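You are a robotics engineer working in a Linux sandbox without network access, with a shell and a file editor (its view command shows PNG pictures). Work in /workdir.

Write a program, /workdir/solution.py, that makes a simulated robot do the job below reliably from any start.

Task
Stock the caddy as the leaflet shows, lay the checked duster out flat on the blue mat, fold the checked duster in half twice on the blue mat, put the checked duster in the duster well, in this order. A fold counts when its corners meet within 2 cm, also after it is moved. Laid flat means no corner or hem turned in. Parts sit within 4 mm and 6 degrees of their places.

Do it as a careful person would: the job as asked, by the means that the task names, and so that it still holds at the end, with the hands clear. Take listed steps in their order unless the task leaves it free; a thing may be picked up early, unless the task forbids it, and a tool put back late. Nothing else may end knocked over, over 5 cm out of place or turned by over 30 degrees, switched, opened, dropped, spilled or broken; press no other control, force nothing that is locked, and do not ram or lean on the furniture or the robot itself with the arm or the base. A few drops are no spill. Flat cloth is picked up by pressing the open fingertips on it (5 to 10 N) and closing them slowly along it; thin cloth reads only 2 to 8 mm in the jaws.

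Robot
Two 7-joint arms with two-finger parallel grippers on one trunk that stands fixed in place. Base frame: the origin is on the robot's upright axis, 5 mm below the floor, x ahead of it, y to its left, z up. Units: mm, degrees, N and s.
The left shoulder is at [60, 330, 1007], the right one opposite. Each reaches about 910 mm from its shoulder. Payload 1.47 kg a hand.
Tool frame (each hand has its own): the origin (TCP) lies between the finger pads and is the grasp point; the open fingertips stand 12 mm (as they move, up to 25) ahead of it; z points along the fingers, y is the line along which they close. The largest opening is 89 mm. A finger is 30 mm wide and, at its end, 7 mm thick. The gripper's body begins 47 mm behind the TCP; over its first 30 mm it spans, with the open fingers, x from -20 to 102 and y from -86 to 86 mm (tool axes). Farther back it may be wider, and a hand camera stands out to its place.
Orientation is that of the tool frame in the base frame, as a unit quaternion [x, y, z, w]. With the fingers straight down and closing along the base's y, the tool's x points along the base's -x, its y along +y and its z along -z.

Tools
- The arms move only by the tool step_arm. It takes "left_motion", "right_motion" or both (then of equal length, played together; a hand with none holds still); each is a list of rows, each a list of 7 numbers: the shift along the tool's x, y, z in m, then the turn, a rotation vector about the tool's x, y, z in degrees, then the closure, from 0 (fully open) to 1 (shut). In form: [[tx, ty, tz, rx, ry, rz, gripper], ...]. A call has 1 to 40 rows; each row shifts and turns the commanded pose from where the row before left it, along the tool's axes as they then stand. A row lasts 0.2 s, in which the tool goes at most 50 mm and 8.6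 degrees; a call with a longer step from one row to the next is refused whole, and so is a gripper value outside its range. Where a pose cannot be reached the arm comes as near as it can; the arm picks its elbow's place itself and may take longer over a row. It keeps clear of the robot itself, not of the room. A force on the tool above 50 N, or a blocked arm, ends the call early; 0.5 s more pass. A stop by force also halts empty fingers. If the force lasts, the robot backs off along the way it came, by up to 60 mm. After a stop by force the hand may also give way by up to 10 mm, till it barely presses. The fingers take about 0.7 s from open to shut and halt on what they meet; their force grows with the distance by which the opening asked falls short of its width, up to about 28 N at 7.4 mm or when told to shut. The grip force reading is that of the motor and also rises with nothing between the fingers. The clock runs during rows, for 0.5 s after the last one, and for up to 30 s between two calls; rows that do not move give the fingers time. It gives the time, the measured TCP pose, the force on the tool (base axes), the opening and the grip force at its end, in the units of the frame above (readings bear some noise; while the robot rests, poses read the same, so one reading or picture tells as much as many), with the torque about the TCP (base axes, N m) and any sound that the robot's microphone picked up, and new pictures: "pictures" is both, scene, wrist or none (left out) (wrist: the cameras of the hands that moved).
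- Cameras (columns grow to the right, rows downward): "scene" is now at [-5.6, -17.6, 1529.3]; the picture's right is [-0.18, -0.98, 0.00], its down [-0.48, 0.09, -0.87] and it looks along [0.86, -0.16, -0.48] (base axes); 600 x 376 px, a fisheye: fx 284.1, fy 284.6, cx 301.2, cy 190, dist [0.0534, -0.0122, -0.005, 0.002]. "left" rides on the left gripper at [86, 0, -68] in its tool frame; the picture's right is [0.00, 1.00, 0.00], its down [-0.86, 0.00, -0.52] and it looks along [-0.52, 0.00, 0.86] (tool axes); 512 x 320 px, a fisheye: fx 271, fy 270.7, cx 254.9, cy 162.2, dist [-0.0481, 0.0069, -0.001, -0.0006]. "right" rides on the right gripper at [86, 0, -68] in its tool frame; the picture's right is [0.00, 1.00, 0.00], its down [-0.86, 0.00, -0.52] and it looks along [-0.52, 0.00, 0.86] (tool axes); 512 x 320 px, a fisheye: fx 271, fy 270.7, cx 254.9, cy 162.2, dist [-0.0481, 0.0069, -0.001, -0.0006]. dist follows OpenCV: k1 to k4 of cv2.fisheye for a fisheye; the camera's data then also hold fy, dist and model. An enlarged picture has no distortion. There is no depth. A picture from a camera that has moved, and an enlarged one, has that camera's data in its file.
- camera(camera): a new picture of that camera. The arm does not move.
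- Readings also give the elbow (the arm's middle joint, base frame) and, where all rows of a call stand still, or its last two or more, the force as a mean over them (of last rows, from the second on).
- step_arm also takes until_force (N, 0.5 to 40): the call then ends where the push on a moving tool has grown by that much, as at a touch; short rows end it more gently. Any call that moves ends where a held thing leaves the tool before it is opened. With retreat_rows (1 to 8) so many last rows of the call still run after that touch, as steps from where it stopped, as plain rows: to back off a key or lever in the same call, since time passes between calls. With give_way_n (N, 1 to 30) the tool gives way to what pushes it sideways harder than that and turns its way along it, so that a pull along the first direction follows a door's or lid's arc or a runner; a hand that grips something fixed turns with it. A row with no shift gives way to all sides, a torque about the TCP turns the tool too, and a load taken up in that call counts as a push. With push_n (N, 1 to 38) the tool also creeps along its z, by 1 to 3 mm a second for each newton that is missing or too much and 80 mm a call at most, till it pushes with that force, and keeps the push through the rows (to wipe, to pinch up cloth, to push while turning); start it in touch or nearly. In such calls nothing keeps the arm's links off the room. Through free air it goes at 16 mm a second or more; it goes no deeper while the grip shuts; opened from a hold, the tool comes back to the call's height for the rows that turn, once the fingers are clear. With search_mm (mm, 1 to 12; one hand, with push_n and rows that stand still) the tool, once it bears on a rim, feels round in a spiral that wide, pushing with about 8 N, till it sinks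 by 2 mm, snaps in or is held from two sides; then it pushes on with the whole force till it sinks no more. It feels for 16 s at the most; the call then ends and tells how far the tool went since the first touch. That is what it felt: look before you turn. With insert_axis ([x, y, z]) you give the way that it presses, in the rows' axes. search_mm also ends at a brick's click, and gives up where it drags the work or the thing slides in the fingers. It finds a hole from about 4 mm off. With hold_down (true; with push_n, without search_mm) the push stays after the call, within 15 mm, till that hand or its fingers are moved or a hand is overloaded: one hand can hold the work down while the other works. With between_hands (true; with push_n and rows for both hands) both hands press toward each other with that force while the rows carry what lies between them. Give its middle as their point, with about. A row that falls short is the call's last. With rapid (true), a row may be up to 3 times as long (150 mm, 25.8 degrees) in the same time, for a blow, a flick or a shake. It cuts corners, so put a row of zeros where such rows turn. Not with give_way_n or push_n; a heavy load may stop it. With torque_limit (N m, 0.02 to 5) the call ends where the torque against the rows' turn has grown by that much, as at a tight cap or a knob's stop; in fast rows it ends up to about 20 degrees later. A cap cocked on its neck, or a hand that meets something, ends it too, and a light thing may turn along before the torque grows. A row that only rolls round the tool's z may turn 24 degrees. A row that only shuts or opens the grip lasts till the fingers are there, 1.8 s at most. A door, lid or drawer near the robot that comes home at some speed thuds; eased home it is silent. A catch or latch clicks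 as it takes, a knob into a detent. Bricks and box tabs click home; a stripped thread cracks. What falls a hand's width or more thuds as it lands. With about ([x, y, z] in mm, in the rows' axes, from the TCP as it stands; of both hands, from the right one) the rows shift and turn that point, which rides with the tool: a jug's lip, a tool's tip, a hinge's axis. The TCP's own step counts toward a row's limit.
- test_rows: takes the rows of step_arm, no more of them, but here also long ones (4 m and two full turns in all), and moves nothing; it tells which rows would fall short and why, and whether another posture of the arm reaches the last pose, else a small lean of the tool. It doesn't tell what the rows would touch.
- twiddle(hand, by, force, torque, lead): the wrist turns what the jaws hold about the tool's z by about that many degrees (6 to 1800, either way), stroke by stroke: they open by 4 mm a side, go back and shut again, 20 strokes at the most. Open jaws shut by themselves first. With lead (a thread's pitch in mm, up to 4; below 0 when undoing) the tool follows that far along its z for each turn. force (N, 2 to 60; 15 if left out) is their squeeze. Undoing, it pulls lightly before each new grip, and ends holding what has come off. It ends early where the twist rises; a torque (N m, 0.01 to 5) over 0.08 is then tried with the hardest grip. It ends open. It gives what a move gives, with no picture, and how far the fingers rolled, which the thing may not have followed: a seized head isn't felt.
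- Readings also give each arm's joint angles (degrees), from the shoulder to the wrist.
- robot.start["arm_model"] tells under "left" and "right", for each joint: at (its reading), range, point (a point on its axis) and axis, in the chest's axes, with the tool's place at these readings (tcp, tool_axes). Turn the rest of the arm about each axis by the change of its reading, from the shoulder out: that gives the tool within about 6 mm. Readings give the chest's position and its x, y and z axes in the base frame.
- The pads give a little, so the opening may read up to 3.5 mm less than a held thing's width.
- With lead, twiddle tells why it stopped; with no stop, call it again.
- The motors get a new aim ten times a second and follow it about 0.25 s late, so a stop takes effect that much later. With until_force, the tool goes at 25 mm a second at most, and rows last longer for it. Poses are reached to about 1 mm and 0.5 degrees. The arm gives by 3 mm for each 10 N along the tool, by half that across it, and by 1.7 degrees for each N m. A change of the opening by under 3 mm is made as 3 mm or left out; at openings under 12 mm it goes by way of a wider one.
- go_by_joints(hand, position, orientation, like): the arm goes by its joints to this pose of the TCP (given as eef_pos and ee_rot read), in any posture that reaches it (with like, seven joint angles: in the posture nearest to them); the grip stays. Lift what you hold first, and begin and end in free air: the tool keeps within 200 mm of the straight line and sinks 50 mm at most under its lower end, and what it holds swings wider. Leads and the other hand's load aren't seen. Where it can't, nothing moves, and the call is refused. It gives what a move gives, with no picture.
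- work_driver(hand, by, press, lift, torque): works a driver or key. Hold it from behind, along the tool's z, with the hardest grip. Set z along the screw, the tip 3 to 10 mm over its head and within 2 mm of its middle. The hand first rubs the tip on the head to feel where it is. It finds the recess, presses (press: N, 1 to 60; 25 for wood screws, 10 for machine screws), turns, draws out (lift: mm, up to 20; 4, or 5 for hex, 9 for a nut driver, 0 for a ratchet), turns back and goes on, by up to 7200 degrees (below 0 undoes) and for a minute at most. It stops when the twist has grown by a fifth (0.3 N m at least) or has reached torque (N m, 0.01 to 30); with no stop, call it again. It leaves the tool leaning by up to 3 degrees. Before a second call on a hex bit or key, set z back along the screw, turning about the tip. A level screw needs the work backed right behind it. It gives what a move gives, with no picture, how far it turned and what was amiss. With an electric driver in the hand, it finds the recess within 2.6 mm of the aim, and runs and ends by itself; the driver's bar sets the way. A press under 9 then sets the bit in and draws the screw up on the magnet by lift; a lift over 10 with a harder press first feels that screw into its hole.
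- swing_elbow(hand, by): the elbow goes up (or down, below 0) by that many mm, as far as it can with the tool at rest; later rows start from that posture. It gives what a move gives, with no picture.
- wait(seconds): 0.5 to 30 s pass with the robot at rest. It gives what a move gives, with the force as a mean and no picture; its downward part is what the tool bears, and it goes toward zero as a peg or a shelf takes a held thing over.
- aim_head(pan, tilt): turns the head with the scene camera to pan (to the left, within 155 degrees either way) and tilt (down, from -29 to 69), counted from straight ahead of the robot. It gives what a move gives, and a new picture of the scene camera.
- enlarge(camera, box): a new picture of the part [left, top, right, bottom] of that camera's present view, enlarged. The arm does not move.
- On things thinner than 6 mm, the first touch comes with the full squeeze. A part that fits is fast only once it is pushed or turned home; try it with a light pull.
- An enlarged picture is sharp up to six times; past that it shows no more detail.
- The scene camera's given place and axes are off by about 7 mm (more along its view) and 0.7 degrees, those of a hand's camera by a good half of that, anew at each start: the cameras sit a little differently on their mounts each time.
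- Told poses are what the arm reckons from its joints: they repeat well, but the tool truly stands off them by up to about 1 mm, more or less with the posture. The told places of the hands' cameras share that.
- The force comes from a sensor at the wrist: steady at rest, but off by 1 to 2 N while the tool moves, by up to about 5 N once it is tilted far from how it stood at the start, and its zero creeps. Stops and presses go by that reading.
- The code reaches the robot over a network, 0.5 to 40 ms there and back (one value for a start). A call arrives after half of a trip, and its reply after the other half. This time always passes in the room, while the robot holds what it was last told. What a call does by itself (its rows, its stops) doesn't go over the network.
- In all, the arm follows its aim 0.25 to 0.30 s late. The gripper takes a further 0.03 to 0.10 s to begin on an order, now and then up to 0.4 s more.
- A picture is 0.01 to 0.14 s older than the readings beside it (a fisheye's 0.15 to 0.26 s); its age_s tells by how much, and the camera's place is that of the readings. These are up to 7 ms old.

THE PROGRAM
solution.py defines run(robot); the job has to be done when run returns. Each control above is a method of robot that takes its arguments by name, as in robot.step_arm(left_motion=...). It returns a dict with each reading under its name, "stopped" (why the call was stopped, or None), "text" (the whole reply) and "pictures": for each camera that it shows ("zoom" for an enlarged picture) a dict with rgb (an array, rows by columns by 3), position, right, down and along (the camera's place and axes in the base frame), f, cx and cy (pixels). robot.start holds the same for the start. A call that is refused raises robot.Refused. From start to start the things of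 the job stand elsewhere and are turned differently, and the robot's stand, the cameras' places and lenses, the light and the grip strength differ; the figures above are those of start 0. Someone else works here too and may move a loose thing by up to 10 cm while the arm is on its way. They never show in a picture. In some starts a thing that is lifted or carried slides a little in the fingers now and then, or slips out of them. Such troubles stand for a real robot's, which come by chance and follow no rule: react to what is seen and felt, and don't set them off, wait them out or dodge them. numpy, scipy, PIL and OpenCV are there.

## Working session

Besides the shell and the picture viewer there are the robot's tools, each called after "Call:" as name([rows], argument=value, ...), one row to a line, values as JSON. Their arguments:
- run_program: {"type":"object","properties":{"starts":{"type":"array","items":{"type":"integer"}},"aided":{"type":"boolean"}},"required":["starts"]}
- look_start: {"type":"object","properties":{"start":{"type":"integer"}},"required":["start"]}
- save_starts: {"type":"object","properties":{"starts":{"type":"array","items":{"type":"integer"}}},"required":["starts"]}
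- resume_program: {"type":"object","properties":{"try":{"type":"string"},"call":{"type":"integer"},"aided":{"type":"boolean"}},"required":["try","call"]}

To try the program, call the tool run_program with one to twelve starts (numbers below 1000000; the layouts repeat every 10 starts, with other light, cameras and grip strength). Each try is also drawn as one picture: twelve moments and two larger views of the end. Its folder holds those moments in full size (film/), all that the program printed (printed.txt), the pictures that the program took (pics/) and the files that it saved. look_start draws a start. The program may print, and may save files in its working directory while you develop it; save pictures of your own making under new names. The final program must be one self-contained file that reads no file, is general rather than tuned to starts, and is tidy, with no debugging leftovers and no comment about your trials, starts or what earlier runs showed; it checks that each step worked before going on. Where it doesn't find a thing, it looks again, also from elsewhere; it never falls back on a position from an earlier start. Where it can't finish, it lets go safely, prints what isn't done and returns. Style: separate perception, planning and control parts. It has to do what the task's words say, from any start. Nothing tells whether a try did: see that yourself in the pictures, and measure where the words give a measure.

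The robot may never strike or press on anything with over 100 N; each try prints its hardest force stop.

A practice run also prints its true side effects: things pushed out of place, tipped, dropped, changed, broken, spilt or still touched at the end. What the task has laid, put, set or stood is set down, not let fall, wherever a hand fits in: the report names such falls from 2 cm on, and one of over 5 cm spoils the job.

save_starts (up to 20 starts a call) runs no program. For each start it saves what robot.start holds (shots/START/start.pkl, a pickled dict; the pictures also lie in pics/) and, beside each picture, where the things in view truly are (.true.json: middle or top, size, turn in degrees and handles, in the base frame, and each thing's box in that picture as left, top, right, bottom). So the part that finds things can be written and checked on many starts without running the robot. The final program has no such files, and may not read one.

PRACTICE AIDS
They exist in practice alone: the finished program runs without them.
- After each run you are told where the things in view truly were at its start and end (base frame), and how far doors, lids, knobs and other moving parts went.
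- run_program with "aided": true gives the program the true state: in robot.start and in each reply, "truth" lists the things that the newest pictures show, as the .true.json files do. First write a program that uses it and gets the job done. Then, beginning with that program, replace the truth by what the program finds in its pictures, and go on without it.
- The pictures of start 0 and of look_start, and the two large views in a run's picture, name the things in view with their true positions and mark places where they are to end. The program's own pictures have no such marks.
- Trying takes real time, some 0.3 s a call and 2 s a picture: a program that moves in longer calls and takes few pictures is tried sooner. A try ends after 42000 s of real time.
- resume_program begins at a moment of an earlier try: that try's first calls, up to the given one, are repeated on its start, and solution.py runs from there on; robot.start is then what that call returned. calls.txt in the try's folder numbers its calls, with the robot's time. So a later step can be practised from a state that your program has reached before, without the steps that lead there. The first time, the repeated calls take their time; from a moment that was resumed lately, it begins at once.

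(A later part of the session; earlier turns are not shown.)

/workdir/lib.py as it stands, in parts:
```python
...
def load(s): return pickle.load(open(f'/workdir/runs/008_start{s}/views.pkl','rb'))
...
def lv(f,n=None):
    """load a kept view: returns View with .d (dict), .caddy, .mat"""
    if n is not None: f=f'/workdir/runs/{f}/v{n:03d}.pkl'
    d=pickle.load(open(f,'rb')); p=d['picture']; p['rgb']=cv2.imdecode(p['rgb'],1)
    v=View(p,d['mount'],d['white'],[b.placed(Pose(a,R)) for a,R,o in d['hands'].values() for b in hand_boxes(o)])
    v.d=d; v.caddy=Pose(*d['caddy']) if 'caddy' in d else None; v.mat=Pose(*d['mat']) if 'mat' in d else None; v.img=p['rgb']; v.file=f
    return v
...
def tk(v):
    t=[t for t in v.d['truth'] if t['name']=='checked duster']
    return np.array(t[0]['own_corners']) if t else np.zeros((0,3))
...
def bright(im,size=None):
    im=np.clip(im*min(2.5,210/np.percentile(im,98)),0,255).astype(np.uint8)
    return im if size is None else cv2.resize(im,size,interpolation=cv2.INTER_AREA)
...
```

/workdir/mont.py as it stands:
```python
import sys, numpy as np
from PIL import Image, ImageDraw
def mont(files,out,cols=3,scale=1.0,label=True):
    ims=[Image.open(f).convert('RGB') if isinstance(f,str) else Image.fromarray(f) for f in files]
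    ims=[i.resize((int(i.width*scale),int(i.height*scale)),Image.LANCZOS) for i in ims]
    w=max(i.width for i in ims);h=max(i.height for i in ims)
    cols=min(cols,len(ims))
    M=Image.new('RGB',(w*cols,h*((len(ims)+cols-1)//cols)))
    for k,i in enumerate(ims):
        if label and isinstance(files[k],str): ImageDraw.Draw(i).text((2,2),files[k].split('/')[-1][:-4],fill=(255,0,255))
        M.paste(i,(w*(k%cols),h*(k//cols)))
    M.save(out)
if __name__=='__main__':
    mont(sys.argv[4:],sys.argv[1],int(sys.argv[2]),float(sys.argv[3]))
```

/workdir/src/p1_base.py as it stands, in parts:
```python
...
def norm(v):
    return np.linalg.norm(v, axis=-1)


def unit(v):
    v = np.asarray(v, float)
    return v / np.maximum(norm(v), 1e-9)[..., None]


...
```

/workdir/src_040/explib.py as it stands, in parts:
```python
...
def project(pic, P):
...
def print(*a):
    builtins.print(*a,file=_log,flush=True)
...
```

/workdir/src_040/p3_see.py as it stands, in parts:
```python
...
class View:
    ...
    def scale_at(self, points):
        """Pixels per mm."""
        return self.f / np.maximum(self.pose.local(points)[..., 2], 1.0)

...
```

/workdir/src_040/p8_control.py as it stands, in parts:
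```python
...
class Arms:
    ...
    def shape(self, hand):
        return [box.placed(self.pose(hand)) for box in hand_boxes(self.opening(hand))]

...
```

```bash
cd /workdir && cat src/p8_control.py src/p90_site.py && cat sm.sh lg.sh pick.py
```

```text
# ======================================================================================
# Control: arms and cameras
# ======================================================================================

ROW_TIME, ROWS_PER_CALL, ROW_TURN = 0.2, 40, 8.0


def closure_for(opening):
    return float(np.clip(1 - opening / MAX_OPENING, 0, 1))


def as_path(poses):
    return poses if isinstance(poses, list) else [poses]


class Arms:
    """Moves the hands through tool poses given in the base frame."""

    def __init__(self, robot):
        self.robot, self.state = robot, dict(robot.start)
        self.closure = {hand: 1.0 if self.state[f"{hand}_grip_force"] > 5 else closure_for(self.opening(hand))
                        for hand in HANDS}
        self.aims = {}

    def pose(self, hand):
        return Pose(self.state[f"{hand}_eef_pos"], Rotation.from_quat(self.state[f"{hand}_ee_rot"]).as_matrix())

    def opening(self, hand):
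        return float(self.state[f"{hand}_opening"])

    def force(self, hand):
        return vec(*self.state[f"{hand}_ft_force"])

    def shape(self, hand):
        return [box.placed(self.pose(hand)) for box in hand_boxes(self.opening(hand))]

    def coordinates(self, hand):
        """Where the next rows begin: under a load that bends the arm, this is its last aim and not its reading."""
        roll = self.state[f"{hand}_joint angles"][6] * (1 if hand == "left" else -1)
        return tool_coordinates(hand, self.aims.pop(hand, self.pose(hand)), roll)

    def play(self, rows, **options):
        """Runs rows for one hand or both; gives the reason if they were stopped."""
        for first in range(0, max(map(len, rows.values())), ROWS_PER_CALL):
            motions = {f"{hand}_motion": np.array(r[first:first + ROWS_PER_CALL], float).tolist()
                       for hand, r in rows.items()}
            self.state.update(self.robot.step_arm(**motions, **options))
            if self.state["stopped"]:
                if "as much as was asked" not in self.state["stopped"]: log("   STOPPED:", self.state["stopped"][:150], [self.force(h) for h in rows])  # DEV
                return self.state["stopped"]
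        return None

    def rows_along(self, paths, speed):
        """Rows that lead the hands through their waypoints in step with each other."""
        knots = {hand: np.array([self.coordinates(hand), *(tool_coordinates(hand, pose) for pose in path)])
                 for hand, path in paths.items()}
        legs = np.array([np.diff(k, axis=0) for k in knots.values()])
        lengths = np.maximum(norm(legs[..., :3]) / (speed * ROW_TIME),
                             (np.abs(legs[..., 3]) + norm(legs[..., 4:])) / ROW_TURN).max(0)
        times = np.r_[0, np.cumsum(lengths + 1e-6)]
        ticks = np.linspace(0, times[-1], int(np.ceil(times[-1])) + 1)
        rows = {}
        for hand, knot in knots.items():
            poses = [tool_pose(c[:3], c[3], c[4:]) for c in np.array([np.interp(ticks, times, k) for k in knot.T]).T]
            steps = [a.inverse() * b for a, b in zip(poses, poses[1:])]
            rows[hand] = [[*s.p / 1000, *Rotation.from_matrix(s.R).as_rotvec(degrees=True), self.closure[hand]]
                          for s in steps]
        return rows

    def still(self, hand, count):
        return [[0] * 6 + [self.closure[hand]]] * count

    def move(self, paths, speed=230, settle=2, loaded=False):
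        """Moves through free air; each hand is given a pose or a list of them, and leans where it must."""
        paths = {hand: [within_reach(hand, pose) for pose in as_path(path)] for hand, path in paths.items()}
        rows = self.rows_along(paths, speed)
        stopped = self.play({hand: r + self.still(hand, settle) for hand, r in rows.items()})
        if stopped:
            raise Trouble(f"a move was {stopped}")
        for hand, path in paths.items():
            miss, twist = norm(self.pose(hand).p - path[-1].p), angle_between(self.pose(hand).R, path[-1].R)
            if miss > 3 + 9 * loaded or twist > 1.5 + loaded: log("   off", hand, tool_coordinates(hand, path[-1]), miss, twist, spare_reach(hand, path[-1]), self.state[f"{hand}_joint angles"], [l for l in self.state["text"].split("\n") if not l.startswith(("left_", "right_", "time", "chest", "head")) and "allow a turn" not in l][:2])  # DEV
            if miss > 25 or twist > 8:
                raise Trouble(f"the {hand} hand fell short of its aim")
            if loaded:
                self.aims[hand] = path[-1]

    def travel(self, paths, settle=2):
        """Moves hands that are not tied to each other, in an order that keeps the arms apart."""
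        paths = {hand: as_path(path) for hand, path in paths.items()}
        for group in moving_order({hand: self.pose(hand) for hand in HANDS}, paths):
            self.move({hand: paths[hand] for hand in group}, settle=settle)

    def park(self, poses):
        """Moves to these poses, high over the table, and there restores a posture that has drifted."""
        for attempt in range(2):
            try:
                self.travel(poses)
            except Trouble:
                if attempt:
                    raise
            for hand, pose in poses.items():
                joints = self.state[f"{hand}_joint angles"]
                if joints[1] < 0 or abs(joints[2]) > 30 or joints[5] < 0:
                    self.restore(hand, pose)
            if all(norm(self.pose(hand).p - pose.p) < 25 for hand, pose in poses.items()):
                return

    def restore(self, hand, pose):
        before = self.state[f"{hand}_joint angles"]  # DEV
        with contextlib.suppress(self.robot.Refused):
            self.state.update(self.robot.go_by_joints(hand=hand, position=pose.p.tolist(), like=PARKED_JOINTS,
                                                      orientation=Rotation.from_matrix(pose.R).as_quat().tolist()))
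        log("   restore", hand, np.round(before), np.round(self.state[f"{hand}_joint angles"]), self.state["stopped"])  # DEV

    def touch(self, hand, path, force, speed=25):
        """Moves slowly toward a pose, or through a list of them, until the hand meets this force; tells whether it did."""
        return bool(self.play(self.rows_along({hand: as_path(path)}, speed), until_force=force))

    def grip(self, openings, rows=1):
        """Sets the openings of the hands, spread over so many rows."""
        ramps = {hand: np.linspace(self.closure[hand], closure_for(width), rows + 1)[1:]
                 for hand, width in openings.items()}
        self.closure.update({hand: ramp[-1] for hand, ramp in ramps.items()})
        return self.play({hand: [[0] * 6 + [c] for c in ramp] for hand, ramp in ramps.items()})

    def lift(self, hands, height, speed):
        """Raises the hands from where they are, whatever they hold."""
        if hands:
            paths = {hand: [within_reach(hand, self.pose(hand).shifted(height * UP))] for hand in hands}
            self.play(self.rows_along(paths, speed))

    def press_and_grip(self, shifts, force, opening):
        """Presses the fingertips down and brings them slowly to this opening, while each hand moves by its shift."""
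        count, rows = 1 + int(max(abs(self.opening(hand) - opening) for hand in shifts) / 3.5), {}
        for hand, shift in shifts.items():
            step = self.pose(hand).R.T @ shift / count / 1000
            ramp = np.linspace(self.closure[hand], closure_for(opening), count + 1)[1:]
            rows[hand] = self.still(hand, 4) + [[*step, 0, 0, 0, closure] for closure in ramp]
            self.closure[hand] = ramp[-1]
            rows[hand] += self.still(hand, 2)
        down = unit(-sum(self.pose(hand).R[2] for hand in shifts))
        return self.play(rows, push_n=force, insert_axis=down.tolist())


class Cameras:
    """Takes enlarged pictures and keeps what is known of each camera's mounting error and colour cast."""

    def __init__(self, robot, arms):
        self.robot, self.arms = robot, arms
        self.mounts = {name: np.zeros(6) for name in ("scene", *HANDS)}
        self.whites, self.lenses, self.places = {}, {}, {}
        for hand in HANDS:
            picture = robot.start["pictures"].get(hand) or robot.camera(camera=hand)["pictures"][hand]
            self.lenses[hand], self.places[hand] = picture, arms.pose(hand).inverse() * told_pose(picture)

    def aim_head(self, pan, tilt):
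        self.lenses["scene"] = self.robot.aim_head(pan=pan, tilt=tilt)["pictures"]["scene"]
        self.places["scene"] = told_pose(self.lenses["scene"])

    def look(self, name, target, radius):
        """An enlarged view of what lies within radius of target."""
        lens = self.lenses[name]
        local = (self.arms.pose(name) * self.places[name] if name in HANDS else self.places[name]).local(target)
        size = vec(*lens["rgb"].shape[1::-1])
        half = np.clip(lens["f"] * np.arctan2(radius, norm(local)), size[0] / 12, size[1] / 2)
        middle = np.clip(fisheye_pixel(lens, local), half, size - half)
        box = [int(round(v)) for v in (*(middle - half), *(middle + half))]
        picture = self.robot.enlarge(camera=name, box=box)["pictures"]["zoom"]
        view = View(picture, self.mounts[name], screens=[box for hand in HANDS for box in self.arms.shape(hand)])
        view.balance(self.whites.setdefault(name, white_point(view)))
        keep_view(name, picture, view, self)  # DEV
        return view


# ======================================================================================
# The job: finding the workplace
# ======================================================================================

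WORK_AHEAD = vec(700, 150, 755)


class Site:
    """The robot with its workplace: where the caddy and the mat are, and how the cameras sit."""

    def __init__(self, robot):
        self.arms = Arms(robot)
        self.cameras = Cameras(robot, self.arms)
        self.caddy = self.mat = None
        self.parts = {}

    def obstacles(self, without=None):
        """The boxes of the caddy, its board and the parts as last seen."""
        return ([box.placed(self.caddy) for box in CADDY + BOARD]
                + [part.box(pose) for part, pose in self.parts.items() if part is not without])

    def relief(self, more=(), without=None, margin=4):
        return Relief(self.mat, [*self.obstacles(without), *more], margin)

    def follow_caddy(self, view):
        """Takes note if the caddy has been shifted."""
        hidden_by = [part.box(pose) for part, pose in self.parts.items()]
        frame, support = fit_model(view, self.caddy, CADDY_RIMS, (5, 3, 2), (10, 10, 0.01, 2), hidden_by)
        log("caddy", frame.p - self.caddy.p, frame.yaw - self.caddy.yaw, support)  # DEV
        if support < 0.5:
            guess = match_model(view, CADDY_MODEL, self.caddy, (290, 400), (0,), range(-30, 31, 2))
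            frame, support = fit_model(view, guess, CADDY_RIMS, (8, 5, 3, 2), (30, 30, 0.01, 5), hidden_by)
        if support > 0.5 and norm(frame(CADDY[0].corners()) - self.caddy(CADDY[0].corners())).max() > 1.5:
            self.caddy = frame

    def survey(self):
        self.arms.park(PARKED)
        for pan, tilt in ((8, 48), (25, 44), (-12, 44)):
            self.cameras.aim_head(pan, tilt)
            view = self.cameras.look("scene", turn_z(pan - 8) @ WORK_AHEAD, 650)
            around, yaws = Pose(WORK_AHEAD), range(-20, 21, 2)
            self.caddy = match_model(view, CADDY_MODEL, around, (400, 800), (0,), yaws)
            self.mat = match_model(view, MAT_MODEL, around.shifted(TABLE_LEVEL * UP), (400, 900), (0,), yaws)
            if self.calibrate_hands() and self.calibrate_head():
                return
        raise Trouble("the caddy and the mat were not found")

    def calibrate_hands(self):
        """The left camera looks at the caddy and the right one at the mat, each from four sides."""
        frames = {"left": self.caddy * Pose([0, 130, 0]), "right": self.mat * Pose([0, 0, 65])}
        views = {hand: [] for hand in HANDS}
        for at, yaw, lean in (((-70, -30, 200), -80, (10, -12)), ((-180, 0, 210), 0, (58, 0)),
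                              ((-70, 30, 200), 80, (10, 12)), ((-60, 0, 200), 0, (25, 0))):
            self.arms.move({hand: within_reach(hand, frames[hand] * tool_pose(at, yaw, lean)) for hand in HANDS},
                           settle=3)
            for hand in HANDS:
                views[hand].append(self.cameras.look(hand, frames[hand].p, 300))
        supports = self.fit_hands(views)
        log("hands", supports, self.cameras.mounts, off_truth(self.caddy, "duster well"), off_truth(self.mat, "blue mat"))  # DEV
        self.arms.park(PARKED)
        return min(supports) > 0.55

    def fit_hands(self, views):
        mounts = self.cameras.mounts
        mounts["left"], self.caddy, first = calibrate(views["left"], CADDY_MODEL, self.caddy, 24)
        level = Pose([*self.mat.p[:2], self.caddy.p[2] + TABLE_LEVEL], self.mat.R)
        mounts["right"], self.mat, second = calibrate(views["right"], MAT_MODEL, level, 0)
        return first, second

    def calibrate_head(self):
        """Finds the head camera's mounting error from the caddy and the mat, whose places are known by now."""
        views = [self.cameras.look("scene", self.caddy([0, 70, 0]), 270), self.cameras.look("scene", self.mat.p, 320)]
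        self.cameras.mounts["scene"], support = fit_mount(views, (CADDY_MODEL, MAT_MODEL), (self.caddy, self.mat))
        log("head", support, self.cameras.mounts["scene"])  # DEV
        return support > 0.55
#!/bin/bash
for d in /workdir/runs/$1*; do echo "== ${d##*/} rounds $(grep -c ' width ' $d/log.txt) smooth $(grep -c ' smooth ' $d/log.txt)"; grep -E 'STOCKED|TROUBLE|FLAT|RESULT|Error|Trouble:|STOPPED' $d/log.txt | sed 's/<run_path>.Trouble: //' | cut -c1-${2:-130}; done
#!/bin/bash
for d in /workdir/runs/$1*; do echo "== ${d##*/}"; grep -v ' off .*\[\]$' $d/log.txt | grep -v '^    ' | grep -Ev "${2:-zzzz}" | cut -c1-${3:-230}; done
"""pick.py size cols run:n,n,n[:crop] ..."""
from lib import *
size,cols=int(sys.argv[1]),int(sys.argv[2]); ims=[]
for a in sys.argv[3:]:
    r,ns=a.split(':')
    for n in ns.split(','):
        z=n.endswith('z'); v=lv(r,int(n.rstrip('z'))); im=bright(v.img).copy(); K=tk(v)
        for k,c in zip(K,((0,255,0),(255,0,255),(0,255,255),(255,255,255))): cv2.circle(im,tuple(int(a) for a in np.clip(v.project(k),-99,999)),2 if z else 3,c,-1)
        if z:
            t=[t for t in v.d['truth'] if t['name']=='checked duster'][0]; u=v.project(np.array(t['centre'])); h=int(max(np.abs(v.project(np.array(t['corners']))-u).max()*1.25,70)); im=cv2.getRectSubPix(im,(2*h,2*h),tuple(map(float,u)))
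        im=cv2.resize(im,(size,size),interpolation=cv2.INTER_AREA); cv2.putText(im,f"{r.split('start')[-1]}:{n} {v.d['tag']}",(2,12),0,.42,(255,0,255),1); ims.append(im)
mont(ims,'/workdir/tmp/a.png',cols)
```

```bash
cd /workdir && for s in 60 61 62 63 64 65 66 67 68 69; do echo "== $s"; grep -E "STOCKED|FLAT|RESULT|TROUBLE|Error" runs/054_start$s/log.txt | cut -c1-110; done
```

```text
== 60
c118 t228 TROUBLE <run_path>.Trouble: the board rubber cannot be gripped where it lies
c120 t245 TROUBLE <run_path>.Trouble: the board rubber cannot be gripped where it lies
c122 t253 TROUBLE <run_path>.Trouble: the board rubber cannot be gripped where it lies
c124 t262 TROUBLE <run_path>.Trouble: the board rubber cannot be gripped where it lies
c126 t271 TROUBLE <run_path>.Trouble: the board rubber cannot be gripped where it lies
c128 t280 TROUBLE <run_path>.Trouble: the board rubber cannot be gripped where it lies
c130 t289 TROUBLE <run_path>.Trouble: the board rubber cannot be gripped where it lies
c132 t298 TROUBLE <run_path>.Trouble: the board rubber cannot be gripped where it lies
c153 t354 STOCKED [board rubber]
c285 t605 FLAT [turn 42 44 2 2]
c301 t647 RESULT F1 19.00
c321 t690 RESULT F2 24.00
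c337 t717 RESULT WELL 21.00
c526 t1101 TROUBLE <run_path>.Trouble: a move was stopped in row 26 (left hand): the held thing left the tool;
c631 t1300 FLAT [edge 32 34 2 7]
c648 t1336 RESULT F1 16.00
c660 t1364 TROUBLE! the fingers did not catch all layers of the duster
c850 t1730 FLAT [turn 42 44 2 2]
c866 t1765 RESULT F1 17.00
c878 t1796 TROUBLE! the fingers did not catch all layers of the duster
== 61
c125 t260 STOCKED []
c348 t697 FLAT [edge 32 44 6 2]
c364 t736 RESULT F1 23.00
c384 t787 RESULT F2 33.00
c400 t817 RESULT WELL 35.00
c889 t1823 TROUBLE! the duster does not lie flat
== 62
c128 t257 STOCKED []
c623 t1235 FLAT [edge 42 34 6 7]
c640 t1272 RESULT F1 16.00
c652 t1302 TROUBLE! the fingers did not catch all layers of the duster
c934 t1851 FLAT [turn 42 44 6 7]
c942 t1875 TROUBLE! the fingers did not catch all layers of the duster
== 63
c140 t306 STOCKED []
c243 t506 FLAT [edge 42 44 6 2]
c260 t556 RESULT F1 14.00
c280 t606 RESULT F2 36.00
c296 t634 RESULT WELL 34.00
c326 t700 TROUBLE <run_path>.Trouble: the hands cannot get there
c342 t730 TROUBLE <run_path>.Trouble: the hands cannot get there
c483 t1015 FLAT [turn 42 44 6 2]
c499 t1053 RESULT F1 14.00
c511 t1080 TROUBLE! the fingers did not catch all layers of the duster
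c658 t1378 FLAT [edge 42 34 2 2]
c674 t1427 RESULT F1 20.00
c686 t1453 TROUBLE! the fingers did not catch all layers of the duster
c1225 t2475 FLAT [turn 42 44 2 7]
c1241 t2515 RESULT F1 14.00
c1262 t2566 RESULT F2 42.00
c1278 t2595 RESULT WELL 34.00
== 64
c128 t251 STOCKED []
c294 t592 FLAT [turn 32 34 6 7]
c302 t611 TROUBLE! the fingers did not catch all layers of the duster
c477 t965 FLAT [edge 32 44 6 2]
c494 t1004 RESULT F1 9.00
c514 t1055 RESULT F2 29.00
c523 t1072 TROUBLE! the fingers did not catch all layers of the duster
c738 t1518 FLAT [turn 42 34 2 7]
c754 t1566 RESULT F1 20.00
c774 t1614 RESULT F2 64.00
c790 t1643 RESULT WELL 60.00
== 65
c122 t245 STOCKED []
c315 t643 TROUBLE <run_path>.Trouble: a move was stopped in row 23 (right hand): the held thing left the tool;
c320 t654 TROUBLE <run_path>.Trouble: the hands cannot get there
c323 t656 TROUBLE <run_path>.Trouble: the hands cannot get there
c393 t803 TROUBLE! the duster does not lie flat
c643 t1294 FLAT [edge 32 44 6 2]
c659 t1332 RESULT F1 13.00
c671 t1358 TROUBLE! the fingers did not catch all layers of the duster
c871 t1763 FLAT [turn 42 34 2 2]
c887 t1804 RESULT F1 13.00
c899 t1833 TROUBLE! the fingers did not catch all layers of the duster
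== 66
c122 t251 STOCKED []
c287 t581 FLAT [turn 42 44 2 7]
c303 t618 RESULT F1 25.00
c323 t664 RESULT F2 28.00
c332 t681 TROUBLE! the fingers did not catch all layers of the duster
c350 t713 TROUBLE <run_path>.Trouble: the hands cannot get there
c396 t810 TROUBLE <run_path>.Trouble: the duster slipped out of the fingers
c483 t1004 TROUBLE <run_path>.Trouble: a move was stopped in row 20 (right hand): the held thing left the tool
c571 t1186 TROUBLE! the duster does not lie flat
c954 t1935 FLAT [turn 32 44 6 7]
c962 t1957 TROUBLE! the fingers did not catch all layers of the duster
== 67
c133 t260 STOCKED []
c248 t493 FLAT [edge 42 34 6 2]
c264 t529 RESULT F1 29.00
c276 t559 TROUBLE! the fingers did not catch all layers of the duster
c359 t731 TROUBLE <run_path>.Trouble: a move was stopped in row 15 (left hand): the held thing left the tool; 
c433 t897 TROUBLE <run_path>.Trouble: a move was stopped in row 27 (left hand): the held thing left the tool; 
c523 t1078 FLAT [turn 32 44 6 7]
c540 t1121 RESULT F1 44.00
c560 t1168 RESULT F2 53.00
c576 t1196 RESULT WELL 22.00
c724 t1502 TROUBLE <run_path>.Trouble: the duster has been moved
c731 t1514 TROUBLE <run_path>.Trouble: the duster has been moved
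c738 t1527 TROUBLE <run_path>.Trouble: the duster has been moved
c745 t1538 TROUBLE <run_path>.Trouble: the duster has been moved
c752 t1551 TROUBLE <run_path>.Trouble: the duster has been moved
c759 t1563 TROUBLE <run_path>.Trouble: the duster has been moved
c766 t1575 TROUBLE <run_path>.Trouble: the duster has been moved
c768 t1578 TROUBLE! the duster does not lie flat
== 68
c167 t449 TROUBLE <run_path>.Trouble: the board rubber cannot be gripped where it lies
c172 t466 TROUBLE <run_path>.Trouble: the board rubber cannot be gripped where it lies
c174 t487 TROUBLE <run_path>.Trouble: the board rubber cannot be gripped where it lies
c176 t502 TROUBLE <run_path>.Trouble: the board rubber cannot be gripped where it lies
c178 t517 TROUBLE <run_path>.Trouble: the board rubber cannot be gripped where it lies
c180 t532 TROUBLE <run_path>.Trouble: the board rubber cannot be gripped where it lies
c198 t583 STOCKED [board rubber]
c422 t1029 FLAT [edge 32 34 2 7]
c439 t1070 RESULT F1 43.00
c451 t1102 TROUBLE! the fingers did not catch all layers of the duster
c518 t1240 TROUBLE <run_path>.Trouble: the hands cannot get there
c601 t1426 TROUBLE <run_path>.Trouble: the left hand fell short of its aim
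c667 t1572 TROUBLE! the duster does not lie flat
c863 t1962 TROUBLE <run_path>.Trouble: the right hand fell short of its aim
c1004 t2223 FLAT [edge 32 44 2 7]
c1012 t2245 TROUBLE! the fingers did not catch all layers of the duster
== 69
c120 t246 TROUBLE <run_path>.Trouble: something is in the fingers' way
c158 t335 STOCKED []
c268 t559 FLAT [turn 42 34 6 2]
c285 t607 RESULT F1 20.00
c305 t650 RESULT F2 35.00
c321 t679 RESULT WELL 36.00
c493 t1052 FLAT [edge 42 44 6 7]
c509 t1095 RESULT F1 24.00
c529 t1146 RESULT F2 43.00
c545 t1175 RESULT WELL 47.00
c1057 t2211 TROUBLE <run_path>.Trouble: the duster could not be pinched
c1095 t2285 TROUBLE <run_path>.Trouble: the duster could not be pinched
c1133 t2359 TROUBLE <run_path>.Trouble: the duster could not be pinched
c1171 t2426 TROUBLE <run_path>.Trouble: the duster could not be pinched
c1173 t2429 TROUBLE! the duster does not lie flat
```

```bash
cd /workdir && cat > tmp/an.py <<'E'
import pickle,glob,sys,numpy as np
np.set_printoptions(precision=0,suppress=True,linewidth=200)
def recs(d):
    out=[]
    try:
        with open(d+'/rec.pkl','rb') as f:
            while True: out.append(pickle.load(f))
    except Exception: pass
    return out
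def S(a): return str(np.round(a).astype(int).tolist()).replace(' ','')
if __name__=='__main__':
  for d in sorted(glob.glob('runs/%s*'%sys.argv[1])):
    print('==',d)
    for r in recs(d):
        t=r['tag']
        if t=='FLAT': print(t,r['call'],r['n'],list(r['V'].values()),S(r['K']),'blunt',S(r['blunt']))
        elif t=='pinched': print('  pin',r['n'],{h[0]:(S(p[:2]),round(r['tilt'][h]),r['op'][h]) for h,p in r['points'].items()})
        else: print('  ',t,r['n'],S(r['K']))
E
python3 tmp/an.py 054
```

```text
== runs/054_start60
FLAT 285 84 ['turn', 42, 44, 2, 2] [[131,189,14],[123,-98,4],[-165,-91,1],[-154,194,1]] blunt [3,3,10,7]
  pin 85 {'l': ('[-12,183]', 28, 2.4), 'r': ('[-21,-94]', 0, 2.4)}
   F1 87 [[-185,144,15],[102,157,6],[109,154,5],[-179,134,1]]
  pin 90 {'l': ('[-38,132]', 28, 4.1), 'r': ('[-30,13]', -24, 2.8)}
   F2 92 [[-111,74,20],[-98,83,2],[-96,75,1],[-95,71,7]]
  pin 94 {'l': ('[-40,193]', 8, 6.0)}
   WELL 96 [[-51,378,34],[-37,378,19],[-38,373,20],[-35,372,24]]
  pin 99 {'l': ('[31,444]', 0, 2.0)}
FLAT 631 158 ['edge', 32, 34, 2, 7] [[-190,221,3],[-181,-61,8],[103,-55,15],[102,226,1]] blunt [13,10,3,7]
  pin 159 {'l': ('[-41,219]', 4, 2.4), 'r': ('[-37,-50]', 0, 2.4)}
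   F1 161 [[-185,137,1],[105,151,1],[105,154,17],[-177,150,2]]
  pin 164 {'l': ('[-47,136]', 28, 2.0), 'r': ('[-38,14]', -24, 3.6)}
FLAT 850 206 ['turn', 42, 44, 2, 2] [[127,190,6],[127,-88,10],[-154,-99,1],[-155,184,8]] blunt [5,11,7,11]
  pin 207 {'l': ('[-11,180]', 28, 2.4), 'r': ('[-14,-95]', 0, 2.4)}
   F1 209 [[-183,149,1],[99,159,8],[109,145,6],[-170,140,3]]
  pin 212 {'l': ('[-40,142]', 28, 3.6), 'r': ('[-31,19]', -24, 2.4)}
== runs/054_start61
FLAT 348 90 ['edge', 32, 44, 6, 2] [[133,203,23],[124,-70,1],[-161,-54,1],[-132,238,4]] blunt [-2,0,13,4]
  pin 91 {'l': ('[8,218]', 20, 2.5), 'r': ('[-10,-58]', 0, 1.7)}
   F1 93 [[-162,140,26],[111,147,4],[112,170,6],[-173,152,15]]
  pin 96 {'l': ('[-30,145]', 28, 3.9), 'r': ('[-34,25]', -24, 3.6)}
   F2 98 [[-126,184,26],[-135,169,1],[-148,194,3],[-149,174,24]]
  pin 100 {'l': ('[-17,154]', 20, 3.1)}
   WELL 102 [[-17,387,43],[-17,370,19],[-34,362,25],[-12,363,44]]
  pin 105 {'l': ('[53,442]', 4, 2.5)}
== runs/054_start62
FLAT 623 149 ['edge', 42, 34, 6, 7] [[133,211,16],[115,-71,11],[-173,-50,1],[-150,238,4]] blunt [4,8,14,6]
  pin 150 {'l': ('[-7,216]', 4, 2.9), 'r': ('[-25,-58]', 0, 2.3)}
   F1 152 [[-174,148,19],[105,151,17],[109,149,8],[-179,143,5]]
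  pin 155 {'l': ('[-35,136]', 28, 3.6), 'r': ('[-39,13]', -24, 0.0)}
FLAT 934 224 ['turn', 42, 44, 6, 7] [[-164,-43,1],[124,-60,4],[142,222,14],[-146,239,5]] blunt [-1,6,6,4]
  pin 225 {'l': ('[4,224]', 8, 2.3), 'r': ('[-14,-49]', 0, 0.0)}
== runs/054_start63
FLAT 243 70 ['edge', 42, 44, 6, 2] [[122,210,13],[106,-69,2],[-184,-58,0],[-165,233,0]] blunt [0,6,9,3]
  pin 71 {'l': ('[-18,215]', 0, 2.4), 'r': ('[-33,-60]', 0, 2.4)}
   F1 73 [[-180,148,14],[106,153,4],[115,155,0],[-182,141,2]]
  pin 76 {'l': ('[-31,138]', 28, 4.0), 'r': ('[-38,19]', -24, 2.8)}
   F2 78 [[-144,172,18],[-125,193,4],[-149,182,0],[-147,165,4]]
  pin 80 {'l': ('[-14,145]', 16, 3.2)}
   WELL 82 [[-29,380,34],[-45,387,20],[-40,365,16],[-22,361,21]]
  pin 85 {'l': ('[28,443]', 0, 3.6)}
FLAT 483 121 ['turn', 42, 44, 6, 2] [[148,-60,15],[-131,-66,0],[-147,220,0],[142,225,3]] blunt [7,6,2,2]
  pin 122 {'l': ('[4,217]', 0, 2.4), 'r': ('[9,-57]', 0, 2.4)}
   F1 124 [[112,148,24],[108,145,11],[-179,151,2],[-173,154,5]]
  pin 127 {'l': ('[-29,138]', 28, 4.0), 'r': ('[-33,20]', -24, 2.4)}
FLAT 658 156 ['edge', 42, 34, 2, 2] [[-179,-63,0],[107,-72,11],[117,197,12],[-154,226,8]] blunt [3,11,13,10]
  pin 157 {'l': ('[-16,201]', 0, 2.4), 'r': ('[-39,-64]', 0, 2.4)}
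   F1 159 [[110,153,8],[104,151,15],[-174,150,19],[-180,147,0]]
  pin 162 {'l': ('[-37,141]', 28, 3.6), 'r': ('[-36,25]', -24, 2.0)}
FLAT 1225 300 ['turn', 42, 44, 2, 7] [[132,-76,10],[-153,-63,4],[-139,218,0],[145,202,9]] blunt [4,10,5,8]
  pin 301 {'l': ('[3,205]', 4, 2.4), 'r': ('[-14,-65]', 0, 2.4)}
   F1 303 [[108,155,14],[111,147,6],[-173,140,10],[-168,151,18]]
  pin 306 {'l': ('[-35,136]', 32, 5.2), 'r': ('[-35,21]', -20, 3.6)}
   F2 308 [[-107,109,0],[-77,81,0],[-90,77,21],[-112,90,18]]
  pin 310 {'l': ('[-38,192]', 0, 3.6)}
   WELL 312 [[-55,388,16],[-33,374,22],[-36,386,39],[-53,398,33]]
== runs/054_start64
FLAT 294 79 ['turn', 32, 34, 6, 7] [[127,191,8],[-152,170,9],[-134,-103,4],[144,-84,10]] blunt [13,7,6,9]
  pin 80 {'l': ('[-7,173]', 4, 0.0), 'r': ('[12,-86]', 0, 2.0)}
FLAT 477 119 ['edge', 32, 44, 6, 2] [[-155,209,1],[-167,-65,1],[120,-69,8],[127,201,10]] blunt [2,13,5,5]
  pin 120 {'l': ('[-10,205]', 0, 2.5), 'r': ('[-21,-65]', 0, 2.5)}
   F1 122 [[-168,147,7],[113,154,9],[107,153,10],[-165,154,11]]
  pin 125 {'l': ('[-29,138]', 28, 4.0), 'r': ('[-24,19]', -24, 2.8)}
   F2 127 [[-144,173,17],[-147,171,1],[-131,184,1],[-129,189,15]]
  pin 129 {'l': ('[-9,142]', 12, 2.5)}
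FLAT 738 175 ['turn', 42, 34, 2, 7] [[112,-94,6],[112,196,14],[-175,191,7],[-180,-92,1]] blunt [4,4,9,10]
  pin 176 {'l': ('[-28,186]', 0, 2.5), 'r': ('[-32,-90]', 0, 2.5)}
   F1 178 [[111,154,16],[-174,157,20],[-174,152,1],[108,150,11]]
  pin 181 {'l': ('[-40,141]', 32, 2.8), 'r': ('[-33,16]', -16, 3.2)}
   F2 183 [[-89,78,1],[-111,83,20],[-98,73,1],[-52,66,1]]
  pin 185 {'l': ('[-38,190]', 0, 2.8)}
   WELL 187 [[-36,378,19],[-60,402,37],[-53,397,17],[-21,361,17]]
== runs/054_start65
FLAT 643 147 ['edge', 32, 44, 6, 2] [[-173,-67,-1],[113,-79,10],[121,203,12],[-161,217,-1]] blunt [4,11,12,0]
  pin 148 {'l': ('[-17,209]', 0, 2.4), 'r': ('[-24,-65]', 0, 1.6)}
   F1 150 [[111,162,0],[108,167,12],[-166,144,19],[-169,145,8]]
  pin 153 {'l': ('[-34,143]', 28, 2.4), 'r': ('[-22,22]', -24, 3.1)}
FLAT 871 196 ['turn', 42, 34, 2, 2] [[-173,-72,4],[114,-80,9],[125,204,12],[-160,218,-1]] blunt [8,11,9,0]
  pin 197 {'l': ('[-15,201]', 0, 2.9), 'r': ('[-26,-67]', 0, 2.4)}
   F1 199 [[115,149,-1],[113,152,11],[-173,150,18],[-172,147,7]]
  pin 202 {'l': ('[-29,140]', 24, 2.4), 'r': ('[-27,15]', -24, 4.3)}
== runs/054_start66
FLAT 287 71 ['turn', 42, 44, 2, 7] [[-168,204,5],[109,196,17],[114,-78,18],[-168,-76,12]] blunt [4,10,14,1]
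  pin 72 {'l': ('[-27,200]', 20, 2.9), 'r': ('[-25,-69]', 0, 2.6)}
   F1 74 [[-187,129,4],[-169,140,16],[103,147,29],[99,150,9]]
  pin 77 {'l': ('[-41,137]', 32, 4.8), 'r': ('[-42,19]', -20, 3.2)}
   F2 79 [[-80,68,14],[-92,90,25],[-102,82,2],[-90,73,4]]
  pin 81 {'l': ('[-40,194]', 12, 1.9)}
FLAT 954 210 ['turn', 32, 44, 6, 7] [[108,-61,11],[110,211,2],[-177,224,2],[-174,-62,8]] blunt [10,10,-1,3]
  pin 211 {'l': ('[-28,213]', 16, 2.6), 'r': ('[-25,-57]', 0, 0.0)}
== runs/054_start67
FLAT 248 70 ['edge', 42, 34, 6, 2] [[-152,-127,1],[-157,157,8],[128,167,1],[138,-123,9]] blunt [5,6,1,9]
  pin 71 {'l': ('[-6,154]', 0, 2.3), 'r': ('[-1,-121]', 0, 2.3)}
   F1 73 [[119,128,2],[-172,142,1],[-185,116,1],[106,130,11]]
  pin 76 {'l': ('[-32,122]', 28, 2.1), 'r': ('[-29,4]', -24, 5.2)}
FLAT 523 125 ['turn', 32, 44, 6, 7] [[-169,185,1],[-152,-105,3],[135,-91,11],[117,193,11]] blunt [5,2,9,5]
  pin 126 {'l': ('[-20,180]', 0, 2.1), 'r': ('[-6,-91]', 0, 2.1)}
   F1 128 [[-178,128,1],[83,104,1],[110,133,22],[-172,132,13]]
  pin 131 {'l': ('[-32,120]', 28, 4.4), 'r': ('[-35,-1]', -24, 3.1)}
   F2 133 [[-84,31,10],[-79,38,10],[-99,72,1],[-85,27,25]]
  pin 135 {'l': ('[-31,138]', 0, 4.8)}
   WELL 137 [[-32,383,25],[-31,384,18],[-42,383,17],[-33,383,37]]
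  pin 140 {'l': ('[28,454]', 0, 2.1)}
== runs/054_start68
FLAT 422 111 ['edge', 32, 34, 2, 7] [[130,202,7],[-145,232,9],[-176,-45,0],[103,-70,13]] blunt [11,13,9,11]
  pin 112 {'l': ('[-5,211]', 20, 2.4), 'r': ('[-33,-50]', 0, 2.4)}
   F1 114 [[-169,149,6],[-150,110,7],[109,150,0],[107,151,12]]
  pin 117 {'l': ('[-28,140]', 28, 2.4), 'r': ('[-37,18]', -24, 2.8)}
FLAT 1004 227 ['edge', 32, 44, 2, 7] [[125,-81,16],[103,190,10],[-176,177,0],[-148,-107,6]] blunt [9,6,7,1]
  pin 228 {'l': ('[-30,177]', 16, 2.4), 'r': ('[-11,-91]', 0, 0.0)}
== runs/054_start69
FLAT 268 79 ['turn', 42, 34, 6, 2] [[-154,147,0],[-127,-119,4],[153,-102,16],[127,179,13]] blunt [6,8,14,9]
  pin 80 {'l': ('[-9,157]', 0, 2.3), 'r': ('[18,-105]', 0, 2.3)}
   F1 82 [[-176,72,4],[99,90,4],[106,93,22],[-174,87,15]]
  pin 85 {'l': ('[-32,75]', 28, 4.0), 'r': ('[-34,-48]', -24, 2.9)}
   F2 87 [[-91,-20,15],[-91,-12,5],[-108,-9,0],[-93,-24,28]]
  pin 89 {'l': ('[-38,100]', 0, 4.4)}
   WELL 91 [[-24,376,32],[-27,384,21],[-41,384,16],[-24,374,46]]
  pin 94 {'l': ('[44,442]', 0, 3.6)}
FLAT 493 127 ['edge', 42, 44, 6, 7] [[-168,152,0],[-164,-126,0],[123,-124,13],[114,152,16]] blunt [1,9,14,3]
  pin 128 {'l': ('[-23,150]', 0, 2.3), 'r': ('[-15,-121]', 0, 2.3)}
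   F1 130 [[-176,75,8],[103,90,10],[107,90,22],[-163,89,23]]
  pin 133 {'l': ('[-41,74]', 28, 4.0), 'r': ('[-34,-48]', -24, 4.4)}
   F2 135 [[-146,117,19],[-148,107,0],[-143,108,0],[-127,130,30]]
  pin 137 {'l': ('[-18,80]', 4, 3.6)}
   WELL 139 [[-41,379,34],[-37,369,16],[-39,377,16],[-51,405,44]]
  pin 142 {'l': ('[44,442]', 0, 2.0)}
```

```bash
cd /workdir && cat lib.py tmp/ds.py; python3 -c "import mujoco" 2>&1 | tail -1; python3 - <<'E'
from lib import *
v=lv('054_start60',96)
print([t for t in v.d['truth'] if t['name']=='checked duster'])
E
grep -E "peek|smooth|width|FLAT|misfit" runs/054_start62/log.txt | cut -c1-150 | head -60
```

```text
import glob,pickle,time,sys
for _f in sorted(glob.glob('/workdir/src/p[0-9]*.py'))+['/workdir/src/dev.py']: exec(compile(open(_f).read(),_f,'exec'))
from mont import mont
DEV['echo']=True
np.set_printoptions(precision=2,suppress=True,linewidth=170)
def load(s): return pickle.load(open(f'/workdir/runs/008_start{s}/views.pkl','rb'))
def tr(S,n): return [t for t in S['truth'] if t['name']==n]
def lv(f,n=None):
    """load a kept view: returns View with .d (dict), .caddy, .mat"""
    if n is not None: f=f'/workdir/runs/{f}/v{n:03d}.pkl'
    d=pickle.load(open(f,'rb')); p=d['picture']; p['rgb']=cv2.imdecode(p['rgb'],1)
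    v=View(p,d['mount'],d['white'],[b.placed(Pose(a,R)) for a,R,o in d['hands'].values() for b in hand_boxes(o)])
    v.d=d; v.caddy=Pose(*d['caddy']) if 'caddy' in d else None; v.mat=Pose(*d['mat']) if 'mat' in d else None; v.img=p['rgb']; v.file=f
    return v
def draw_rims(v,frame,rims,img=None,col=(255,0,255)):
    img=v.img.copy() if img is None else img
    for r in rims:
        for u in v.project(frame(r.points()[0])): cv2.circle(img,(int(u[0]*8),int(u[1]*8)),8,col,-1,cv2.LINE_AA,3)
    return img
def grey(a): return np.dstack([np.clip(a*255,0,255).astype(np.uint8)]*3)
def tf(v,name):
    t=[t for t in v.d['truth'] if t['name']==name]
    return Pose(t[0]['top'],turn_z(t[0]['yaw']+90)) if t else None
def tk(v):
    t=[t for t in v.d['truth'] if t['name']=='checked duster']
    return np.array(t[0]['own_corners']) if t else np.zeros((0,3))
def draw_sil(S,K=(),lines=False,tips=None):
    im=grey(.4+S.lines*8) if lines else np.clip(S.rgb*200/max(1,np.percentile(S.rgb,98)),0,255).astype(np.uint8)
    px=lambda p:tuple(int(round(a)) for a in S.pixels_at(p))
    for t in S.tips() if tips is None else tips:
        for d in (t.onward,t.backward): cv2.line(im,px(t.p),px(t.p+30*d),(255,0,255),1,cv2.LINE_AA)
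        cv2.putText(im,f'{t.trueness:.2f}',px(t.p-22*t.inward+[4,-16,0]),0,.5,(255,255,255),1)
    for k in K: cv2.circle(im,px(S.view.on_level(S.view.project(k),S.frame.p[2])),5,(0,255,0),1)
    return im[70:520,70:590]
def sil(v): return Silhouette(v, v.mat * Pose([-6, -4, 0]), MAT_SIZE / 2 + [7, 10])
def draw_sil(S,K=()):
    im=np.clip(S.rgb*210/max(1,np.percentile(S.rgb,98)),0,255).astype(np.uint8).copy()
    cv2.polylines(im,[S.pixels_at(S.outline).round().astype(np.int32)],True,(255,0,255),1)
    for k in K: cv2.circle(im,tuple(S.pixels_at(k).round().astype(int).tolist()),3,(0,255,0),-1)
    return im[::-1,::-1].copy()
def states(run):
    out=[]
    with open(f'/workdir/runs/{run}/states.pkl','rb') as f:
        while True:
            try: out.append(pickle.load(f))
            except EOFError: return out
def bright(im,size=None):
    im=np.clip(im*min(2.5,210/np.percentile(im,98)),0,255).astype(np.uint8)
    return im if size is None else cv2.resize(im,size,interpolation=cv2.INTER_AREA)
def draw_part(v,part,pose,size=150,half=75,poses=()):
    im=bright(v.img).copy(); u=v.project(pose.p); h=half*v.scale_at(pose.p)
    M=np.array([[size/2/h,0,size/2-u[0]*size/2/h],[0,size/2/h,size/2-u[1]*size/2/h]]); im=cv2.warpAffine(im,M,(size,size))
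    for P,c in zip((pose,*poses),((0,255,0),(255,0,255))):
        for q in v.project(P(part.contour(P.local(v.pose.p))[0]))@M[:,:2].T+M[:,2]: cv2.circle(im,tuple((q*8).astype(int).tolist()),4,c,-1,cv2.LINE_AA,3)
    return im
import sys; sys.path.insert(0,'/workdir')
from lib import *
def views(pats,tag='s'):
    for p in pats:
        for r in sorted(glob.glob(f'/workdir/runs/{p}*')):
            last=None
            for f in sorted(glob.glob(r+'/v[0-9]*.pkl')):
                d=pickle.load(open(f,'rb'))
                if d['tag']!=tag: continue
                v=lv(f); K=tk(v)
                if len(K)==0 or (last is not None and np.abs(K-last).max()<12): continue
                last=K; v.open=[t for t in v.d['truth'] if t['name']=='checked duster'][0]['lies_open']
                v.held=any(a[2]<v.mat.p[2]+200 for a,R,o in v.d['hands'].values())
                yield v
[{'name': 'checked duster', 'centre': [742.0, 180.0, 765.0], 'corners': [[678.0, 261.0, 767.0], [662.0, 117.0, 779.0], [819.0, 111.0, 762.0], [821.0, 248.0, 777.0]], 'top_z': 783.0, 'own_corners': [[662.0, 117.0, 779.0], [676.0, 118.0, 764.0], [675.0, 113.0, 765.0], [678.0, 112.0, 769.0]], 'lies_open': 0.26}]
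c154 t306 width 215.61 [ 0.3  1.2 -0.5] [2.90 2.30]
c191 t375 width 212.06 [ 0.2  1.3 -0.3] [2.00 3.20]
c212 t424 width 266.22 [ 0.3  0.9 -0.3] [2.90 2.00]
c227 t449 peek 65 [[[-173.  -59.] 0] [[ 98. -71.] 17] [[115. 191.] 28] [[-148.  217.] 12]]
c233 t463 smooth 65 [[right [ 94.9 -67. ] [43. 11.  6.] 0 50.10]] [[-0.4  0.5  4.6]]
c240 t479 smooth 65 [[left [110.7 188.1] [-49.  27. -25.] 0 50.10]] [[-0.4  1.1  5. ]]
c247 t495 smooth 65 [[right [-144.6  213.1] [45. -8. -3.] 0 50.10]] [[-0.5 -1.9  5.5]]
c284 t571 width 307.44 [0.  1.6 0. ] [1.60 2.90]
c305 t617 width 269.17 [0.7 1.7 0.2] [1.60 1.60]
c320 t644 peek 83 [[[-181.  -45.] 9] [[ 95. -75.] 7] [[109. 190.] 25] [[-145.  226.] 19]]
c326 t657 smooth 83 [[right [-176.7  -41.8] [-50.  -3.  -2.] 0 49.70]] [[1.  0.6 5.3]]
c333 t673 smooth 83 [[left [105.  186.7] [-50.  26. -25.] 0 50.40]] [[-0.2  0.6  5. ]]
c340 t689 smooth 83 [[right [-146.5  217.8] [56. -7. -5.] 0 50.40]] [[ 1.2 -0.7  3.5]]
c351 t707 peek 88 [[[-197.  -29.] 9] [[ 80. -53.] 8] [[ 99. 220.] 13] [[-173.  245.] 35]]
c357 t722 smooth 88 [[left [ 95.7 216.4] [-49.  21. -19.] 0 50.10]] [[-1.8 -0.7  5.6]]
c364 t739 smooth 88 [[right [-173.8  236.2] [57. -7. -5.] 0 48.80]] [[ 2.9 -6.3  3.9]]
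c375 t760 peek 93 [[[-195.  -27.] 29] [[ 79. -47.] 8] [[ 98. 227.] 29] [[-181.  236.] 36]]
c375 t760 misfit 8.39
c389 t788 width 249.13 [ 0.1  1.4 -0.2] [1.60 2.30]
c404 t814 peek 101 [[[-163.  -70.] 8] [[109. -54.] 19] [[109. 197.] 17] [[-163.  204.] 17]]
c410 t828 smooth 101 [[right [105.4 -50.5] [48. 13. 10.] 0 50.10]] [[-0.5  0.5  5.1]]
c417 t844 smooth 101 [[left [105.8 192.9] [-43.  26. -19.] 0 50.40]] [[-0.4  0.9  5.2]]
c424 t860 smooth 101 [[right [-159.1  200.8] [47. -3.  2.] 0 49.70]] [[ 0.3 -1.9  5.6]]
c435 t877 peek 106 [[[-163.  -70.] 8] [[113. -58.] 12] [[113. 203.] 11] [[-163.  205.] 16]]
c441 t891 smooth 106 [[right [109.  -54.7] [48. 13. 10.] 0 50.10]] [[-1.8  1.   5.4]]
c448 t906 smooth 106 [[left [109.7 198.9] [-43.  29. -22.] 0 50.40]] [[-0.2  0.9  5.3]]
c455 t922 smooth 106 [[right [-159.   201.9] [47. -3.  2.] 0 50.10]] [[ 0.3 -0.4  5.5]]
c466 t939 peek 111 [[[-162.  -71.] 8] [[112. -61.] 11] [[113. 202.] 11] [[-161.  205.] 16]]
c466 t939 misfit 11.47
c488 t982 width 269.98 [0.2 1.7 0.3] [2.00 2.00]
c503 t1008 peek 120 [[[-154.  -72.] 14] [[121. -69.] 20] [[134. 203.] 4] [[-155.  210.] -1]]
c509 t1022 smooth 120 [[right [-150.3  -68.3] [-46.  -3.  -2.] 0 49.70]] [[-0.8  1.3  6. ]]
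c516 t1038 smooth 120 [[right [112.  -69.6] [30. 16.  5.] 0 49.70]] [[-1.2  0.2  5.3]]
c527 t1056 peek 125 [[[-160.  -77.] 6] [[122. -72.] 17] [[133. 203.] 4] [[-155.  211.] -1]]
c533 t1070 smooth 125 [[right [113.6 -72.3] [30. 16.  5.] 0 49.70]] [[-0.4  0.9  5.2]]
c545 t1088 peek 130 [[[-159.  -77.] 6] [[122. -74.] 16] [[133. 202.] 4] [[-155.  211.] -1]]
c545 t1088 misfit 10.16
c567 t1132 width 267.94 [-0.2  1.7  0.6] [2.00 1.60]
c582 t1158 peek 139 [[[-175.  -55.] 4] [[104. -64.] 18] [[117. 191.] 26] [[-151.  235.] 5]]
c588 t1171 smooth 139 [[right [101.1 -59.9] [43. 11.  6.] 0 50.10]] [[-0.9  0.2  4.4]]
c595 t1187 smooth 139 [[left [108.4 192.1] [-34.  29. -15.] 0 49.70]] [[-1.2  0.3  5.4]]
c606 t1204 peek 144 [[[-175.  -55.] 4] [[111. -70.] 8] [[124. 202.] 15] [[-151.  235.] 5]]
c612 t1218 smooth 144 [[left [120.6 198.8] [-49.  29. -28.] 0 50.10]] [[-0.9  0.2  5.3]]
c623 t1235 peek 149 [[[-173.  -53.] 4] [[111. -70.] 8] [[126. 204.] 14] [[-151.  235.] 6]]
c623 t1235 misfit 12.49
c623 t1235 FLAT [edge 42 34 6 7]
c673 t1344 width 229.78 [0.1 1.2 0.6] [2.90 2.00]
c694 t1388 width 249.00 [0.  2.  0.6] [2.90 2.00]
c715 t1439 width 393.00 [-0.4  1.9  0.4] [2.30 2.00]
c736 t1484 width 240.72 [-0.1  1.8  0.5] [1.60 2.30]
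c751 t1512 peek 177 [[[-163.  -54.] 3] [[121. -59.] 7] [[117. 192.] 19] [[-154.  224.] 4]]
c757 t1525 smooth 177 [[left [113.5 188.7] [-47.  27. -24.] 0 49.70]] [[-1.1  0.6  5.4]]
c768 t1542 peek 182 [[[-160.  -52.] 4] [[122. -58.] 7] [[126. 203.] 11] [[-152.  225.] 4]]
c774 t1556 smooth 182 [[left [122.2 200.1] [-47.  30. -27.] 0 50.40]] [[0.  1.6 5.5]]
c785 t1573 peek 187 [[[-160.  -51.] 4] [[121. -59.] 8] [[125. 202.] 12] [[-153.  225.] 4]]
c785 t1573 misfit 16.98
c807 t1615 width 248.54 [-0.3  1.4  0.8] [2.30 2.00]
c822 t1641 peek 196 [[[-143.  -75.] 12] [[119. -45.] 21] [[110. 204.] 19] [[-166.  208.] 2]]
c828 t1655 smooth 196 [[right [-139.6  -70.9] [-40.  -2.  -3.] 0 49.70]] [[-0.1  0.6  4.3]]
c835 t1670 smooth 196 [[right [115.7 -41.5] [48. 13. 10.] 0 49.70]] [[-1.1 -0.4  4.1]]
```

```bash
cd /workdir && cat > tmp/cc.py <<'E'
import sys; sys.path.insert(0,'/workdir')
from lib import *
def crop(r,n,size=300,half=55):
    v=lv(r,n); K=tk(v); c=np.array(v.img.shape[1::-1])/2
    i=min(range(4),key=lambda i:norm(v.project(K[i])-c)); k=K[i]
    ctr=k+20*unit(K.mean(0)-k); u=v.project(ctr); h=half*v.scale_at(ctr)
    M=np.array([[size/2/h,0,size/2-u[0]*size/2/h],[0,size/2/h,size/2-u[1]*size/2/h]]); im=cv2.warpAffine(bright(v.img),M,(size,size),flags=cv2.INTER_CUBIC)
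    q=v.project(k)@M[:,:2].T+M[:,2]; cv2.circle(im,tuple(q.round().astype(int).tolist()),3,(0,255,0),-1)
    cv2.putText(im,f"{n} c{i} z{k[2]-v.mat.p[2]:.0f}",(2,14),0,.5,(255,255,255),1); return im
if __name__=='__main__':
    size,cols=int(sys.argv[1]),int(sys.argv[2]); ims=[]
    for a in sys.argv[3:]:
        r,ns=a.split(':'); ims+=[crop(r,int(n),size) for n in ns.split(',')]
    mont(ims,'/workdir/tmp/a.png',cols)
E
python3 tmp/cc.py 300 4 054_start62:136,137,138,139,141,142,143,148,118,123,128,111
```

```text
(no output)
```

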